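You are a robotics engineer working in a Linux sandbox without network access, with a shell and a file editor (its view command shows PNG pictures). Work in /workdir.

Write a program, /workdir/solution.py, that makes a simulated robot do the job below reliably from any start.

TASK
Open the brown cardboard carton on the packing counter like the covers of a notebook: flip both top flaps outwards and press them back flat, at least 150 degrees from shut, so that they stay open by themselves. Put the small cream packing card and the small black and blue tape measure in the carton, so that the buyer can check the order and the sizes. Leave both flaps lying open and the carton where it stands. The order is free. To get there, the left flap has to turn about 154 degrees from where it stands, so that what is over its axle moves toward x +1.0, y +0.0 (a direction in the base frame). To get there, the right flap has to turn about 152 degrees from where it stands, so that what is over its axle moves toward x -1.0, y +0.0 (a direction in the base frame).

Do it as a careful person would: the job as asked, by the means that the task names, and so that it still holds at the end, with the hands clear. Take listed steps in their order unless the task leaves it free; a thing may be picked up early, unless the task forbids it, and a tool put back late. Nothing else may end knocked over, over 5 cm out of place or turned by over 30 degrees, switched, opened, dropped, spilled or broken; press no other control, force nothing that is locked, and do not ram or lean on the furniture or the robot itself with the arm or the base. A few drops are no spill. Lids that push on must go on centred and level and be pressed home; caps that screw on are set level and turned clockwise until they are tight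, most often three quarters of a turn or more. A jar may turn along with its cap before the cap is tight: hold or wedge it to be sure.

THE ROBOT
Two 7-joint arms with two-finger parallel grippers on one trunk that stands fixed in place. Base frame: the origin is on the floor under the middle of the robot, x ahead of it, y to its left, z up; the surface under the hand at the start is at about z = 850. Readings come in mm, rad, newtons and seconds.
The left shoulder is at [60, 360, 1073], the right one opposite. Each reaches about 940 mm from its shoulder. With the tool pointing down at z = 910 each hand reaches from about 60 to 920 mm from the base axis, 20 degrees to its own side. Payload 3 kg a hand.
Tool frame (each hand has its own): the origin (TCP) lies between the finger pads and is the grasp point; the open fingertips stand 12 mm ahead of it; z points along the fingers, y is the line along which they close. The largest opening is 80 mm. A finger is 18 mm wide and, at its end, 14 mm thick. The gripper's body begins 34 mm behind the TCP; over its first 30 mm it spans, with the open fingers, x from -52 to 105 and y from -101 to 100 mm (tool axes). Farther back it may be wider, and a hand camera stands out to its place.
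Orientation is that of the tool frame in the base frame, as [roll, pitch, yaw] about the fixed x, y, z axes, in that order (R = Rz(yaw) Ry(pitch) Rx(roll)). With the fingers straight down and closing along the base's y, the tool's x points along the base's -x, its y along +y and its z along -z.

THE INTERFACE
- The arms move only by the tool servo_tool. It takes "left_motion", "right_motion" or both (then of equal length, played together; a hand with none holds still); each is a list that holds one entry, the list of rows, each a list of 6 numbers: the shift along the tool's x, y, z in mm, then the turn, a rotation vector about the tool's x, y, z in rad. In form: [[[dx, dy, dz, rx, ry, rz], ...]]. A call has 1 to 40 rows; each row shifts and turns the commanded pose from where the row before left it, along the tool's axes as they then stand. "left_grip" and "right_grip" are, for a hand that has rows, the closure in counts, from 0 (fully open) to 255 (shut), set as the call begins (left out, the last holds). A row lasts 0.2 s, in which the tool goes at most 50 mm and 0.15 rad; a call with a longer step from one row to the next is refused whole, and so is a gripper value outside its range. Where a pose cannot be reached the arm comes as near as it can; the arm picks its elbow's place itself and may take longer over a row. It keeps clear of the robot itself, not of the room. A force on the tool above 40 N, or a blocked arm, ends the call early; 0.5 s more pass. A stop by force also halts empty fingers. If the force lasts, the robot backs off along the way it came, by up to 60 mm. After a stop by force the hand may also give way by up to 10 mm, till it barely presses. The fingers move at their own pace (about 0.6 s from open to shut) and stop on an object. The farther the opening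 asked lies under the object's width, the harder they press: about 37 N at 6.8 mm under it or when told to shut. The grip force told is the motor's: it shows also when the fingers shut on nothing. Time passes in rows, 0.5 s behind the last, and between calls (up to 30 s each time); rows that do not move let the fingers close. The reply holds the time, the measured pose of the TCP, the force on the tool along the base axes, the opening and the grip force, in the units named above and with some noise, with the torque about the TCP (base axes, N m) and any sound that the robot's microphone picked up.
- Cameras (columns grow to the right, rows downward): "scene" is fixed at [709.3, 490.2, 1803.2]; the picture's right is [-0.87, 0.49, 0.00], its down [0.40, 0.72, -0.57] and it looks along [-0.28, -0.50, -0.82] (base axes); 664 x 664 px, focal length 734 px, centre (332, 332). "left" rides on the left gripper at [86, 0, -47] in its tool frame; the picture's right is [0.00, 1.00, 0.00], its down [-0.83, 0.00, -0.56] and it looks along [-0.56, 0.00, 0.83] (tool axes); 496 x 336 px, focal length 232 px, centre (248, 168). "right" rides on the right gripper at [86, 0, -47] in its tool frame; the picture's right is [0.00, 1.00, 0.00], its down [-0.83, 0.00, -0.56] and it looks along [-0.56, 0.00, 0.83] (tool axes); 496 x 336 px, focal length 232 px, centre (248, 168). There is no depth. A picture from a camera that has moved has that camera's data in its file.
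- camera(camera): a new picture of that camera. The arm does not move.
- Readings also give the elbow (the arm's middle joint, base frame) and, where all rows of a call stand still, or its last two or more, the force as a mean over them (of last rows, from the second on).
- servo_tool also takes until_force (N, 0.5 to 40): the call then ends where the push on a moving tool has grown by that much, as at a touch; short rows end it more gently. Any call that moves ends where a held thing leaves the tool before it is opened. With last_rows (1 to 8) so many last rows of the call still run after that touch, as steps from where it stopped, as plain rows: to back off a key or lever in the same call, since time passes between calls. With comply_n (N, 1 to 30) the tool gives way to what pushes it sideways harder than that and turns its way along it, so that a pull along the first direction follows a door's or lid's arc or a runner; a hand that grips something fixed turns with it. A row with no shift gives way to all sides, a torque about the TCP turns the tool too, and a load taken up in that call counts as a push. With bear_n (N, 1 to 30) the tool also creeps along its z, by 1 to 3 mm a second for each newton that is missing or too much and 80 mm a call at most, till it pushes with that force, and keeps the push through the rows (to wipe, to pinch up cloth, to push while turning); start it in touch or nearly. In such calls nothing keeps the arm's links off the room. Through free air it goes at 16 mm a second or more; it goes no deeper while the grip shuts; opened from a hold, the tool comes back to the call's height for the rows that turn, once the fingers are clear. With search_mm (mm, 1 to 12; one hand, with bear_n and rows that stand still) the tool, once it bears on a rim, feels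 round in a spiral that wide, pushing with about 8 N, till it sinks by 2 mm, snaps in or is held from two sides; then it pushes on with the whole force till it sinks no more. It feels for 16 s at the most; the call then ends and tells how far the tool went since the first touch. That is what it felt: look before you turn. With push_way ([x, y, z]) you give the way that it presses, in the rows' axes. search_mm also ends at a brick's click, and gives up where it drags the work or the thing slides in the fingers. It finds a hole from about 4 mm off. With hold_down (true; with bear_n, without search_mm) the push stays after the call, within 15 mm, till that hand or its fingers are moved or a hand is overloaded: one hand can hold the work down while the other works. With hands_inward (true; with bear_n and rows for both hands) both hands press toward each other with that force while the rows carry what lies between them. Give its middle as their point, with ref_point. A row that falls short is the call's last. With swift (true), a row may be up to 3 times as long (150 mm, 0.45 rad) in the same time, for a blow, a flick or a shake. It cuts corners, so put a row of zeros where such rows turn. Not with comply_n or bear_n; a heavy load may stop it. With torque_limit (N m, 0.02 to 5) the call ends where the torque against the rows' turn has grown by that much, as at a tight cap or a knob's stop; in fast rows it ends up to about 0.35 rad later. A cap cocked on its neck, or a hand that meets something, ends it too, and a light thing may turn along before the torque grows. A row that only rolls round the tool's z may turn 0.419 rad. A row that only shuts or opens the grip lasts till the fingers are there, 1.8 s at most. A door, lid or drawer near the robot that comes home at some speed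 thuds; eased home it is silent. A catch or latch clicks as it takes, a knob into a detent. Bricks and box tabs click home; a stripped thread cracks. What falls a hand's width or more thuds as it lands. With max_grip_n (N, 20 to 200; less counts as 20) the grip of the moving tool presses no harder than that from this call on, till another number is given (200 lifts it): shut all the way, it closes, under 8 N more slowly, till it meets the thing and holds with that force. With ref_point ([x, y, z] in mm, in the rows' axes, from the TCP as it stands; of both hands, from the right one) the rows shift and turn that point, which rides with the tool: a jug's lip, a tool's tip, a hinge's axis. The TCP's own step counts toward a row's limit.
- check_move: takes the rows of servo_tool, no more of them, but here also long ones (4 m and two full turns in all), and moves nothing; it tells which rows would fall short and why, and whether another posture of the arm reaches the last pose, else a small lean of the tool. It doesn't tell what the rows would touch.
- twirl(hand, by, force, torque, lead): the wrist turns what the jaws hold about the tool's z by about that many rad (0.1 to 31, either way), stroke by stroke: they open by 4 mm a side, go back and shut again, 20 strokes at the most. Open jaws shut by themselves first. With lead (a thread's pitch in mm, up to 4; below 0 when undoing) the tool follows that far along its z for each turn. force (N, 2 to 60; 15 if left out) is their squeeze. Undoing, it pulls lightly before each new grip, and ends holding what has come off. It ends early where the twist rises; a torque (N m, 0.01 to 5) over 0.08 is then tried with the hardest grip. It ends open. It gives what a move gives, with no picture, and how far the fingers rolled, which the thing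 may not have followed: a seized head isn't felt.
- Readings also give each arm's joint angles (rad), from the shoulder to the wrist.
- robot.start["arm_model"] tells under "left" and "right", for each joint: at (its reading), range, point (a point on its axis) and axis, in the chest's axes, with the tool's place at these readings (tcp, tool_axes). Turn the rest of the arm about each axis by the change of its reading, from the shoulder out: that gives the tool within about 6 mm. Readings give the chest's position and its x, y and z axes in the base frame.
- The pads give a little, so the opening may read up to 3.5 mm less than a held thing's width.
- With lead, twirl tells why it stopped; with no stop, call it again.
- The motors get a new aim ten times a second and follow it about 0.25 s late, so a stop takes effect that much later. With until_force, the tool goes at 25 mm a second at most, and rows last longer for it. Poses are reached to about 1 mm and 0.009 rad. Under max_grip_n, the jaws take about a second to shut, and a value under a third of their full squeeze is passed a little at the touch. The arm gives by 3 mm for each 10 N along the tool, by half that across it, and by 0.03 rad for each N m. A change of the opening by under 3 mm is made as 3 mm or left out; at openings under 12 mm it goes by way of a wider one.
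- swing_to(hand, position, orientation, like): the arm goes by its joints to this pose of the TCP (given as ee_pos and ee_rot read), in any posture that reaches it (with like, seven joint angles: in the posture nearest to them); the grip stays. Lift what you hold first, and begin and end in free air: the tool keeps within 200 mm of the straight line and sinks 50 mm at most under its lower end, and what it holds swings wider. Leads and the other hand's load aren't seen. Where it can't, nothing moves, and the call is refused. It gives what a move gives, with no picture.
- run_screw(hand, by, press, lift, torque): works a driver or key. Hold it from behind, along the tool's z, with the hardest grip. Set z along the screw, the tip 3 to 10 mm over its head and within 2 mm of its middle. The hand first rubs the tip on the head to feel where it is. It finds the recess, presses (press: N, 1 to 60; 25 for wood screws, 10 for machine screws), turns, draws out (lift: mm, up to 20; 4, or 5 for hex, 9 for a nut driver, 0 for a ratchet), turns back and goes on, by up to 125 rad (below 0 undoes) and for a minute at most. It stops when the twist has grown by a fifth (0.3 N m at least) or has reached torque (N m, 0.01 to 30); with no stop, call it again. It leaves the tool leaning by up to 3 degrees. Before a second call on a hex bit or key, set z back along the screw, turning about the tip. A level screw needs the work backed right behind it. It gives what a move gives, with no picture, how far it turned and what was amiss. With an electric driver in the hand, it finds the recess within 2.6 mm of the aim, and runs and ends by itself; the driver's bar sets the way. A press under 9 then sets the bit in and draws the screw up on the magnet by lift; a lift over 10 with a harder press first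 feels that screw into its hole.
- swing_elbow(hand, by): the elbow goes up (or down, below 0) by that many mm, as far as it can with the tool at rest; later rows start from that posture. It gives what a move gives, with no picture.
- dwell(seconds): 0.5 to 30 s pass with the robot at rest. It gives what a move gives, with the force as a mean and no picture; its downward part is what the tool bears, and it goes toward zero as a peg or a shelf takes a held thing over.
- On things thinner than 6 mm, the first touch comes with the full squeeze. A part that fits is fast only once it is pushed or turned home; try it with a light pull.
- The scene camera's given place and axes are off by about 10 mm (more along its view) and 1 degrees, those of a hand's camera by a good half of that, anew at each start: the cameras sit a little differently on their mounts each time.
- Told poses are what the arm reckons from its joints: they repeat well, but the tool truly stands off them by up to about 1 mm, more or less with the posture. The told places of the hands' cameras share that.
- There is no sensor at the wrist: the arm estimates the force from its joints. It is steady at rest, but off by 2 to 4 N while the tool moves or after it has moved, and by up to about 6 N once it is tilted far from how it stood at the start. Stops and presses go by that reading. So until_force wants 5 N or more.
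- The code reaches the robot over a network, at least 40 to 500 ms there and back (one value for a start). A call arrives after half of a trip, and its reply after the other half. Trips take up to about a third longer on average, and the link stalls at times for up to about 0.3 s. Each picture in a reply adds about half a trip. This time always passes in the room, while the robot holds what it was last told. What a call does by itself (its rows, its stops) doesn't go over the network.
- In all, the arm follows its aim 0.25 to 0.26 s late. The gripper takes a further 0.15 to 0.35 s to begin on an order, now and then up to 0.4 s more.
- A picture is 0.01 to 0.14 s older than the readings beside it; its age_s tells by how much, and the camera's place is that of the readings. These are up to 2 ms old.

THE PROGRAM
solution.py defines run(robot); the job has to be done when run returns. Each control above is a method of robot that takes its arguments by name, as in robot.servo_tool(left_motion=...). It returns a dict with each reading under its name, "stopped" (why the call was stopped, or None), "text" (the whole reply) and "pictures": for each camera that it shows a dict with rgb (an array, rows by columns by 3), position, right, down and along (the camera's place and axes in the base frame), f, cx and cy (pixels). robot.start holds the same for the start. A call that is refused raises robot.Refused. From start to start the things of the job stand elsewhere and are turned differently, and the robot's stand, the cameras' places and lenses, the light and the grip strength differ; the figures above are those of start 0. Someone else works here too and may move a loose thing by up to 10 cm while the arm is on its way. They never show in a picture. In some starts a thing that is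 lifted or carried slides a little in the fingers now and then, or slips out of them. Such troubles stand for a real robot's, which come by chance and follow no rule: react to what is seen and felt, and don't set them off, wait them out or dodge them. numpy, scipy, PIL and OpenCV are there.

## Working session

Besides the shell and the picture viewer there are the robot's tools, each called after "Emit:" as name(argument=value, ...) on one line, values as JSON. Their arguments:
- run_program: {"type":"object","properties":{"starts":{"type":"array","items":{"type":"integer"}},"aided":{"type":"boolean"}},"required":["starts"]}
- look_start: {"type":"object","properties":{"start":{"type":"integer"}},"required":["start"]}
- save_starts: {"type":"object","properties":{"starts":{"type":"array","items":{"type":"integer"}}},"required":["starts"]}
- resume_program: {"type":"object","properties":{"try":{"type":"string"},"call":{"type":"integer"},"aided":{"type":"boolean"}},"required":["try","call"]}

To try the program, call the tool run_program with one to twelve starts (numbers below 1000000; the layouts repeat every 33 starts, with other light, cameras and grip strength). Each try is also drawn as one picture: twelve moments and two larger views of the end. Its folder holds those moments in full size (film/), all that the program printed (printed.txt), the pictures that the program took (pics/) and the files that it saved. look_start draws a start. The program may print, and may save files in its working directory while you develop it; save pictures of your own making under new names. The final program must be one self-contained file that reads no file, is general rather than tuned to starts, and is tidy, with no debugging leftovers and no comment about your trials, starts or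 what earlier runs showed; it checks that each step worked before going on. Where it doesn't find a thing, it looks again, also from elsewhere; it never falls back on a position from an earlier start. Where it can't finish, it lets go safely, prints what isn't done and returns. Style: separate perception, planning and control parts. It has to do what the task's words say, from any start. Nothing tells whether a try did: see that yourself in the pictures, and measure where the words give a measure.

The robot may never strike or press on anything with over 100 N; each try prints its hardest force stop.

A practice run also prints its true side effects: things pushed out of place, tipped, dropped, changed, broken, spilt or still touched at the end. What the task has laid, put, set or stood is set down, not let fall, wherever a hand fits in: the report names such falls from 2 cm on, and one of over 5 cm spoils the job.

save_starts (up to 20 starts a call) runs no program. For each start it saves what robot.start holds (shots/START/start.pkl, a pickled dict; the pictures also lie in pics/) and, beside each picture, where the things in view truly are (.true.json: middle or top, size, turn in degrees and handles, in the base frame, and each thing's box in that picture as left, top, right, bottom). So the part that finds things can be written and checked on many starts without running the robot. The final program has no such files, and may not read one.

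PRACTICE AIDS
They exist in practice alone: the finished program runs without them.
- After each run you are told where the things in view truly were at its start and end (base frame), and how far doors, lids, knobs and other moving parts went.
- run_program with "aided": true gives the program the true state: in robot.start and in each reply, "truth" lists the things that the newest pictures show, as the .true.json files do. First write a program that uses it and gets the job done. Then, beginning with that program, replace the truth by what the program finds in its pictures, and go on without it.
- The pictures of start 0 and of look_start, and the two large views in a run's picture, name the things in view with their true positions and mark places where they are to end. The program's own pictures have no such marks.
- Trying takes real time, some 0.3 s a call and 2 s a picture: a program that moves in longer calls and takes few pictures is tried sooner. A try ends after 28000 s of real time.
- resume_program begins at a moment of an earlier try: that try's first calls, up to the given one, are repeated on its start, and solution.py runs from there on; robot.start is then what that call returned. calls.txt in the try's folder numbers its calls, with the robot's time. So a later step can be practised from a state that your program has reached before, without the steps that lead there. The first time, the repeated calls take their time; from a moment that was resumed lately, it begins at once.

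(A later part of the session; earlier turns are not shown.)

View /workdir/dev/a.png

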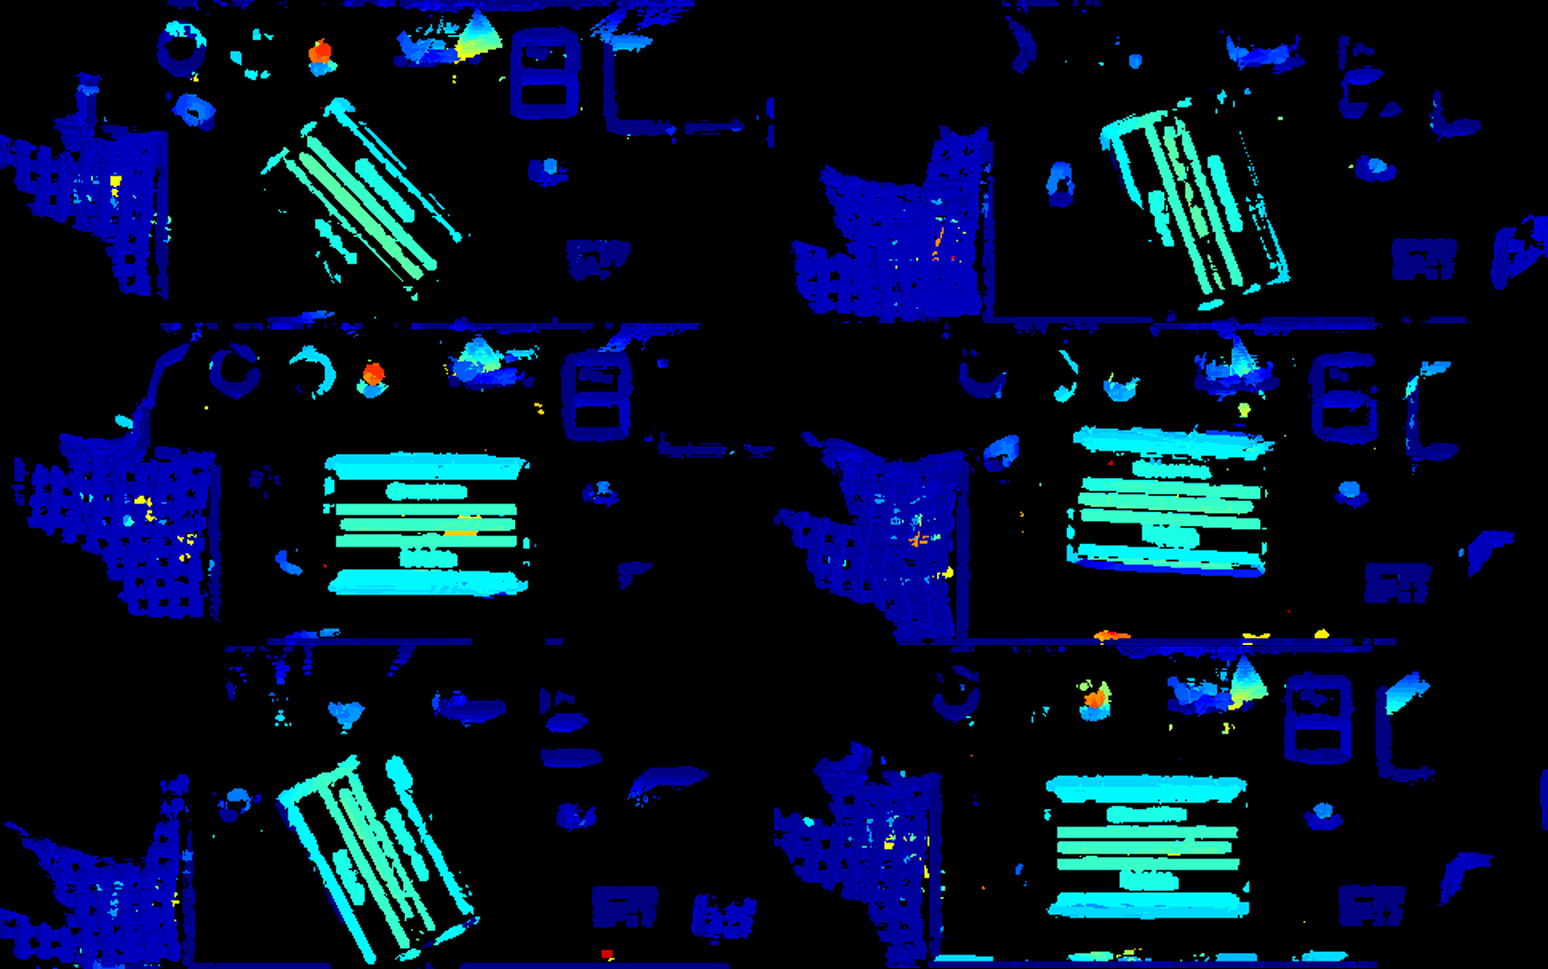

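```bash
cd /workdir; ls; ls dev dev/src; cat dev/src/00_head.py dev/src/10_view.py
```

```text
dev
pics
runs
shots
solution.py
start0
dev:
a.png
b.png
e1.py
e2.py
e3.py
e4.py
e5.py
e6.py
k1.py
kin.py
lib.py
m0.png
m12.png
m24.png
m36.png
src
summ.py
t1.py
t2.py
t3.py
vis.py

dev/src:
00_head.py
10_view.py
11_carton.py
12_room.py
"""Open the carton, then put the tape measure and the packing card in it.

Units are mm, rad, N; everything is in the robot's base frame unless said otherwise.
The file has four parts: perception, planning, control, and the job that joins them.
"""
import itertools
from dataclasses import dataclass, replace

import cv2
import numpy as np
from scipy import ndimage
from scipy.optimize import least_squares
from scipy.spatial.transform import Rotation

# The counter and the things of the job.
TOP = 850.0
HALF_WIDTH, HALF_LENGTH = 118.5, 185.0      # carton, across and along its hinges
RIM, HINGE, SHIRTS = TOP + 89, TOP + 91, TOP + 79
FLAP_WIDTH, FLAP_HALF_LENGTH, BOARD = 114.0, 183.0, 3.0
CARD_LENGTH, CARD_WIDTH = 127.0, 76.0
TAPE_LENGTH, TAPE_THICKNESS, TAPE_HEIGHT = 72.0, 32.0, 67.0

# The hand, in its tool frame.
TIP, FINGER_HALF_WIDTH = 12.0, 9.0
CAMERA_PLACE = np.array([86.0, 0.0, -47.0])
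CAMERA_PITCH = np.radians(34.3)

UP = np.array([0.0, 0.0, 1.0])
deg = np.radians


# ======================================================================================
# Geometry
# ======================================================================================

def unit(vector):
    return vector / np.linalg.norm(vector, axis=-1, keepdims=True)


def heading(yaw):
    return np.array([np.cos(yaw), np.sin(yaw), 0.0])


def turn(rotation_vector):
    return Rotation.from_rotvec(rotation_vector).as_matrix()


def frame(z, x):
    """The axes whose z is given and whose x is as near to the given one as it can be."""
    z = unit(z)
    x = unit(x - z * (x @ z))
    return np.column_stack([x, np.cross(z, x), z])


def at_height(point, z):
    return np.array([point[0], point[1], z])


def between(a, b, count):
    """Points spread evenly over a segment, without its ends."""
    return a + (b - a) * ((np.arange(count) + 0.5) / count)[:, None]


def patch(corner, side_a, side_b, pitch=10.0):
    """A grid of points on a parallelogram."""
    a, b = (np.linspace(0, 1, int(np.linalg.norm(side) / pitch) + 2) for side in (side_a, side_b))
    return (corner + a[:, None, None] * side_a + b[None, :, None] * side_b).reshape(-1, 3)


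@dataclass(frozen=True)
class Carton:
    """Flap `side` (+1 or -1) has its hinge at side * HALF_WIDTH along `across`."""
    x: float
    y: float
    yaw: float
    plus_angle: float
    minus_angle: float

    @property
    def centre(self):
        return np.array([self.x, self.y, TOP])

    @property
    def across(self):
        return heading(self.yaw)

    @property
    def along(self):
        return heading(self.yaw + np.pi / 2)

    def angle(self, side):
        return self.plus_angle if side > 0 else self.minus_angle

    def with_angle(self, side, angle):
        return replace(self, **{"plus_angle" if side > 0 else "minus_angle": angle})

    def hinge(self, side):
        return at_height(self.centre + side * HALF_WIDTH * self.across, HINGE)

    def flap(self, side):
        """Corners of a flap: the two at its hinge, then the two at its free edge."""
        angle = self.angle(side)
        span = FLAP_WIDTH * (UP * np.sin(angle) - side * self.across * np.cos(angle))
        a, b = (self.hinge(side) + end * FLAP_HALF_LENGTH * self.along for end in (-1, 1))
        return np.array([a, b, b + span, a + span])

    def outline(self, z):
        return np.array([at_height(self.centre + i * HALF_WIDTH * self.across + j * HALF_LENGTH * self.along, z)
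                         for i, j in ((-1, -1), (1, -1), (1, 1), (-1, 1))])

    def walls(self):
        foot, rim = self.outline(TOP), self.outline(RIM)
        return [np.array([foot[i - 1], foot[i], rim[i], rim[i - 1]]) for i in range(4)]

    def local(self, points):
        """Coordinates across and along, from the middle."""
        return (points - self.centre) @ np.column_stack([self.across, self.along])


# ======================================================================================
# Perception
# ======================================================================================

class View:
    """A hand camera's picture. `mount` corrects the told place: a shift and a turn in its axes."""

    def __init__(self, picture, hand, opening, mount):
        self.rgb = np.asarray(picture["rgb"], np.uint8)
        self.hand, self.focal = hand, float(picture["f"])
        self.middle = np.array([picture["cx"], picture["cy"]]) - 0.5
        self.told_position = np.array(picture["position"], float)
        told_axes = np.column_stack([picture[name] for name in ("right", "down", "along")])
        self.told_axes = Rotation.from_matrix(told_axes).as_matrix()
        self.mount(mount)
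        self.clear = self._clear_of_fingers(opening)
        self.colour = self._balanced()

    def mount(self, mount):
        self.position = self.told_position + self.told_axes @ mount[:3]
        self.axes = self.told_axes @ turn(mount[3:])

    def _clear_of_fingers(self, opening):
        """1 where the picture shows the room, 0 where it may show the hand's own fingers."""
        cos, sin = np.cos(CAMERA_PITCH), np.sin(CAMERA_PITCH)
        axes = np.array([[0, -cos, -sin], [1, 0, 0], [0, -sin, cos]])
        clear = np.ones(self.rgb.shape[:2], np.float32)
        for side in (-1, 1):
            corners = np.array([(x, side * (opening / 2 + y), z) for x in (-16, 16)
                                for y, z in ((-8, 17), (22, 17), (-8, -16), (40, -34), (-2, -34))])
            local = (corners - CAMERA_PLACE) @ axes
            pixels = self.middle + self.focal * local[:, :2] / local[:, 2:]
            cv2.fillConvexPoly(clear, cv2.convexHull(pixels.astype(np.int32)), 0.0)
        return clear

    def _balanced(self):
        """The colours, scaled so that the white of the counter is (1, 1, 1)."""
        rgb = cv2.GaussianBlur(self.rgb.astype(np.float32), (0, 0), 0.7)
        high, low = rgb.max(2), rgb.min(2)
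        pale = (low > 0.7 * high) & (self.clear > 0)
        if pale.sum() < 1000:
            return rgb / 200.0
        level = np.percentile(high[pale], 60)
        unclipped = pale & (high > 0.7 * level) & (high < 250)
        tint = np.median(rgb[unclipped] / high[unclipped][:, None], axis=0) if unclipped.sum() > 300 else np.ones(3)
        return (rgb / (level * tint / tint.max())).astype(np.float32)

    def project(self, points):
        local = (points - self.position) @ self.axes
        return self.middle + self.focal * local[..., :2] / np.maximum(local[..., 2:], 1.0)

    def rays(self, pixels):
        flat = (pixels - self.middle) / self.focal
        return np.concatenate([flat, np.ones_like(flat[..., :1])], axis=-1) @ self.axes.T

    def on_level(self, pixels, z):
        rays = self.rays(pixels)
        return self.position + rays * (z - self.position[2]) / np.minimum(rays[..., 2:], -0.05)

    def sees(self, points):
        return sample(self.clear, self.project(points)[None])[0] > 0.99


def sample(image, pixels):
    """The image's values at a two-dimensional array of pixels; 0 outside of it."""
    return cv2.remap(image, pixels.astype(np.float32), None, cv2.INTER_LINEAR)


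def ramp(value, low, high):
    return np.clip((value - low) / (high - low), 0.0, 1.0).astype(np.float32)


def calibrate(views):
    """Find how both hand cameras sit on their mounts from features that several views share."""
    sift = cv2.SIFT_create(contrastThreshold=0.02)
    features = []
    for view in views:
        grey = cv2.cvtColor(view.rgb, cv2.COLOR_RGB2GRAY)
        keys, descriptors = sift.detectAndCompute(grey, view.clear.astype(np.uint8))
        features.append((np.array([key.pt for key in keys]) - 0.25, descriptors))
    pairs = []
    for i, j in itertools.combinations(range(len(views)), 2):
        if min(len(features[i][0]), len(features[j][0])) < 2:
            continue
        found = cv2.BFMatcher().knnMatch(features[i][1], features[j][1], k=2)
        good = np.array([(a.queryIdx, a.trainIdx) for a, b in found if a.distance < 0.75 * b.distance])
        if len(good):
            pairs.append((views[i], views[j], features[i][0][good[:, 0]], features[j][0][good[:, 1]]))
    spread = np.tile([5.0] * 3 + [deg(0.5)] * 3, 2)

    def mounts(scaled):
        return {"left": (scaled * spread)[:6], "right": (scaled * spread)[6:]}

    def misses(scaled):
        """By how many pixels the two rays of each feature pass each other."""
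        for view in views:
            view.mount(mounts(scaled)[view.hand])
        result = []
        for a, b, pixels_a, pixels_b in pairs:
            rays_a, rays_b, base = a.rays(pixels_a), b.rays(pixels_b), b.position - a.position
            plane_a, plane_b = np.cross(base, rays_a), np.cross(base, rays_b)
            slope = np.hypot(np.linalg.norm(plane_a @ b.axes[:, :2], axis=1),
                             np.linalg.norm(plane_b @ a.axes[:, :2], axis=1))
            result.append(a.focal * np.sum(plane_a * rays_b, axis=1) / slope)
        return np.concatenate(result + [0.5 * scaled])

    scaled = np.zeros(12)
    for tolerance in (3.0, 1.0, 0.4):
        scaled = least_squares(misses, scaled, loss="cauchy", f_scale=tolerance, diff_step=None).x
    misses(scaled)
    return mounts(scaled)
```

```bash
cd /workdir; cat dev/src/11_carton.py dev/src/12_room.py; cat dev/t1.py
```

```text
def edge_pixels(view, inside, pixels, normals, reach):
    """Where the image `inside` falls off along each pixel's normal, and for which pixels it does."""
    steps = np.arange(-reach - 2, reach + 2.1, 0.5)
    line = pixels[:, None] + normals[:, None] * steps[:, None]
    profile = sample(inside, line)
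    fall = profile[:, :-6] - profile[:, 6:]
    best = np.argmax(fall * (1 - 0.2 * np.abs(steps[3:-3]) / reach), axis=1)
    rows = np.arange(len(points))
    window = profile[rows[:, None], best[:, None] + np.arange(7)]
    drops = np.maximum(window[:, :-1] - window[:, 1:], 0) + 1e-6
    offset = steps[best] + drops @ (np.arange(6) + 0.5) * 0.5 / drops.sum(1)
    found = (fall[rows, best] > np.maximum(0.4 * window[:, 0], 0.04)) & (sample(view.clear, line).min(1) > 0.99)
    return pixels + normals * offset[:, None], found


def fit_outline(views, images, faces_of, guess, spread, reaches):
    """Move a model of flat faces till its outline lies on the edges of `images`.

    Gives its parameters and the share of its outline in view that lies on an edge.
    """
    def border(parameters):
        return np.concatenate([between(face[i - 1], face[i], 16) for face in faces_of(parameters) for i in range(4)])

    guess, spread = np.array(guess, float), np.array(spread, float)
    parameters = guess
    for reach in reaches:
        targets, in_view = [], 0
        for view, image in zip(views, images):
            polygons = [view.project(face) for face in faces_of(parameters)]
            covered, normals = np.zeros(image.shape, np.float32), []
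            for polygon in polygons:
                cv2.fillConvexPoly(covered, np.round(polygon * 16).astype(np.int32), 1.0, shift=4)
                sides = unit(polygon - np.roll(polygon, 1, axis=0) + 1e-9)[:, ::-1] * [1, -1]
                sides *= np.sign(np.sum(sides * (polygon - polygon.mean(0)), axis=1))[:, None] + 1e-9
                normals.append(np.repeat(sides, 16, axis=0))
            normals, points = np.concatenate(normals), border(parameters)
            bare = (sample(covered, (view.project(points) + 2.0 * normals)[None])[0] < 0.3) & view.sees(points)
            pixels, found = edge_pixels(view, image, view.project(points), normals, reach)
            targets.append((view, bare & found, pixels, normals))
            in_view += bare.sum()

        def misses(trial):
            points = border(trial)
            return np.concatenate([np.sum((view.project(points[use]) - pixels[use]) * normals[use], axis=1)
                                   for view, use, pixels, normals in targets] + [(trial - guess) / spread])

        parameters = least_squares(misses, parameters, loss="cauchy", f_scale=reach / 4, x_scale=spread).x
    return parameters, np.sum(np.abs(misses(parameters)[:-len(guess)]) < 1.5) / max(in_view, 20)


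def cardboard(view):
    red, green, blue = np.moveaxis(view.colour, 2, 0)
    level = red + 0.12
    return ramp((red - blue) / level, 0.12, 0.5) * ramp((green - blue) / level, 0.02, 0.1)


def warmth(view):
    """Linear in the colours, so that blur does not shift its edges."""
    return view.colour[..., 1] - view.colour[..., 2]


def carton_faces(parameters):
    carton = Carton(*parameters)
    return carton.walls() + [carton.flap(1), carton.flap(-1)]


def fit_carton(views, guess):
    parameters = [guess.x, guess.y, guess.yaw, guess.plus_angle, guess.minus_angle]
    spread = [30, 30, 0.2, 0.3, 0.3]
    parameters, _ = fit_outline(views, [cardboard(view) for view in views], carton_faces, parameters, spread, (12, 6))
    parameters, support = fit_outline(views, [warmth(view) for view in views], carton_faces, parameters, spread, (3, 2))
    return Carton(*parameters), support


def level_grid(low, high, pitch, z):
    x, y = np.meshgrid(np.arange(low[0], high[0], pitch), np.arange(low[1], high[1], pitch), indexing="ij")
    return np.stack([x, y, np.full(x.shape, z)], axis=-1)


def mosaic(views, images, grid):
    """The mean of the images over the views that see each point of the grid, and their count."""
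    total, count = 0.0, 0.0
    for view, image in zip(views, images):
        pixels = view.project(grid)
        seen = sample(view.clear, pixels) > 0.99
        total, count = total + sample(image, pixels) * seen, count + seen
    return total / np.maximum(count, 1), count


def find_carton(views):
    """The shut carton, or None."""
    grid = level_grid((150, -700), (1150, 700), 4.0, HINGE + 8)
    brown = mosaic(views, [cardboard(view) for view in views], grid)[0] > 0.55
    brown = ndimage.binary_opening(ndimage.binary_closing(brown, iterations=3), iterations=5)
    labels, count = ndimage.label(brown)
    if count == 0:
        return None
    largest = labels == np.argmax(np.bincount(labels[brown]))
    (x, y), (a, b), angle = cv2.minAreaRect(grid[largest][:, :2].astype(np.float32))
    yaw = (deg(angle) + (np.pi / 2 if a > b else 0) + np.pi / 2) % np.pi - np.pi / 2
    carton, support = fit_carton(views, Carton(x, y, yaw, 0.2, 0.2))
    return carton if support > 0.4 else None


def find_counter(views):
    """The x of the counter's front edge and of the wall behind it, or None."""
    pitch = 2.0
    grid = level_grid((150, -650), (1250, 500), pitch, TOP)
    steps, ridges = [], []
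    for view in views:
        pixels = view.project(grid)
        seen = ndimage.minimum_filter1d(sample(view.clear, pixels), 15, axis=0) > 0.99
        level = np.log(sample(view.colour.mean(2), pixels) + 0.1)
        step = ndimage.gaussian_filter1d(level, 1.0, axis=0, order=1)
        ridge = ndimage.gaussian_filter1d(level, 2.0, axis=0, order=2)
        steps.append(np.where(seen, np.clip(step, -0.03, 0.03), np.nan))
        ridges.append(np.where(seen, np.clip(ridge, -0.004, 0.004), np.nan))
    x = grid[:, 0, 0]

    def profile(images):
        stack = np.concatenate(images, axis=1)
        return np.nansum(stack, axis=1) / (np.isfinite(stack).sum(1) + 100)

    front = profile(steps) * (x < 650)
    if front.max() < 0.008:
        return None
    near = np.abs(x - x[front.argmax()]) <= 3 * pitch
    edge = np.average(x[near], weights=np.maximum(front[near] - 0.5 * front.max(), 0))
    return edge, x[np.argmax(profile(ridges) * (x > edge + 400))]


def find_clutter(views, edge, wall):
    """Points on whatever stands on the counter: where the views agree on a level above it."""
    heights = TOP + np.arange(0, 260, 8.0)
    greys = [np.log(view.colour + 0.15) @ np.array([[0.33, 0.7], [0.33, 0.0], [0.33, -0.7]], np.float32) for view in views]
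    agreement = []
    for z in heights:
        grid = level_grid((edge, -700), (wall, 750), 3.0, z)
        total, own, count = 0.0, 0.0, 0.0
        for view, grey in zip(views, greys):
            pixels = view.project(grid)
            seen = cv2.blur(sample(view.clear, pixels), (9, 9)) > 0.99
            detail = sample(grey, pixels)
            detail -= cv2.blur(detail, (7, 7))
            detail *= (seen / np.sqrt(cv2.blur((detail ** 2).sum(2), (7, 7)) + 0.02 ** 2))[..., None]
            total, own, count = total + detail, own + (detail ** 2).sum(2), count + seen
        shared = cv2.blur((total ** 2).sum(2) - own, (7, 7)) / np.maximum(count * (count - 1), 1)
        agreement.append(np.where(count >= 3, shared - 0.6 / np.maximum(count, 1), 0))
    agreement = np.array(agreement)
    grid[..., 2] = heights[agreement.argmax(0)]
    return grid, agreement.max(0)

import glob,time,sys,pickle
exec(''.join(open(f).read() for f in sorted(glob.glob('src/[01]*.py'))))
np.set_printoptions(precision=1,suppress=True,linewidth=200)
def T(tr,k): return [t for n,t in tr.items() if k in n][0]
def cerr(c,tr):
    t=T(tr,'carton'); l=np.array(T(tr,'left flap')['pivot'])-T(tr,'right flap')['pivot']; yaw=np.arctan2(l[1],l[0])
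    return np.array([c.x-t['centre'][0],c.y-t['centre'][1],np.degrees(c.yaw-yaw),np.degrees(c.plus_angle),np.degrees(c.minus_angle)])
def loadsurvey(d):
    out,tr=pickle.load(open(d+'/survey.pkl','rb'))
    return [View(r['pictures'][c],c,80,np.zeros(6)) for c,r in out],tr
if __name__=='__main__':
  for d in sorted(glob.glob('../runs/008_*')):
    views,tr=loadsurvey(d)
    c0=find_carton(views); t0=time.time()
    m=calibrate(views); t1=time.time()
    c=find_carton(views)
    print(d,'%.1f %.1f'%(t1-t0,time.time()-t1),[(v[:3],np.degrees(v[3:])) for v in m.values()])
    print('   ',c0 and cerr(c0,tr),cerr(c,tr),fit_carton(views,c)[1])
    print('   ',*[cerr(fit_carton([v],c)[0],tr) for v in views[:2]+views[5:]])
```

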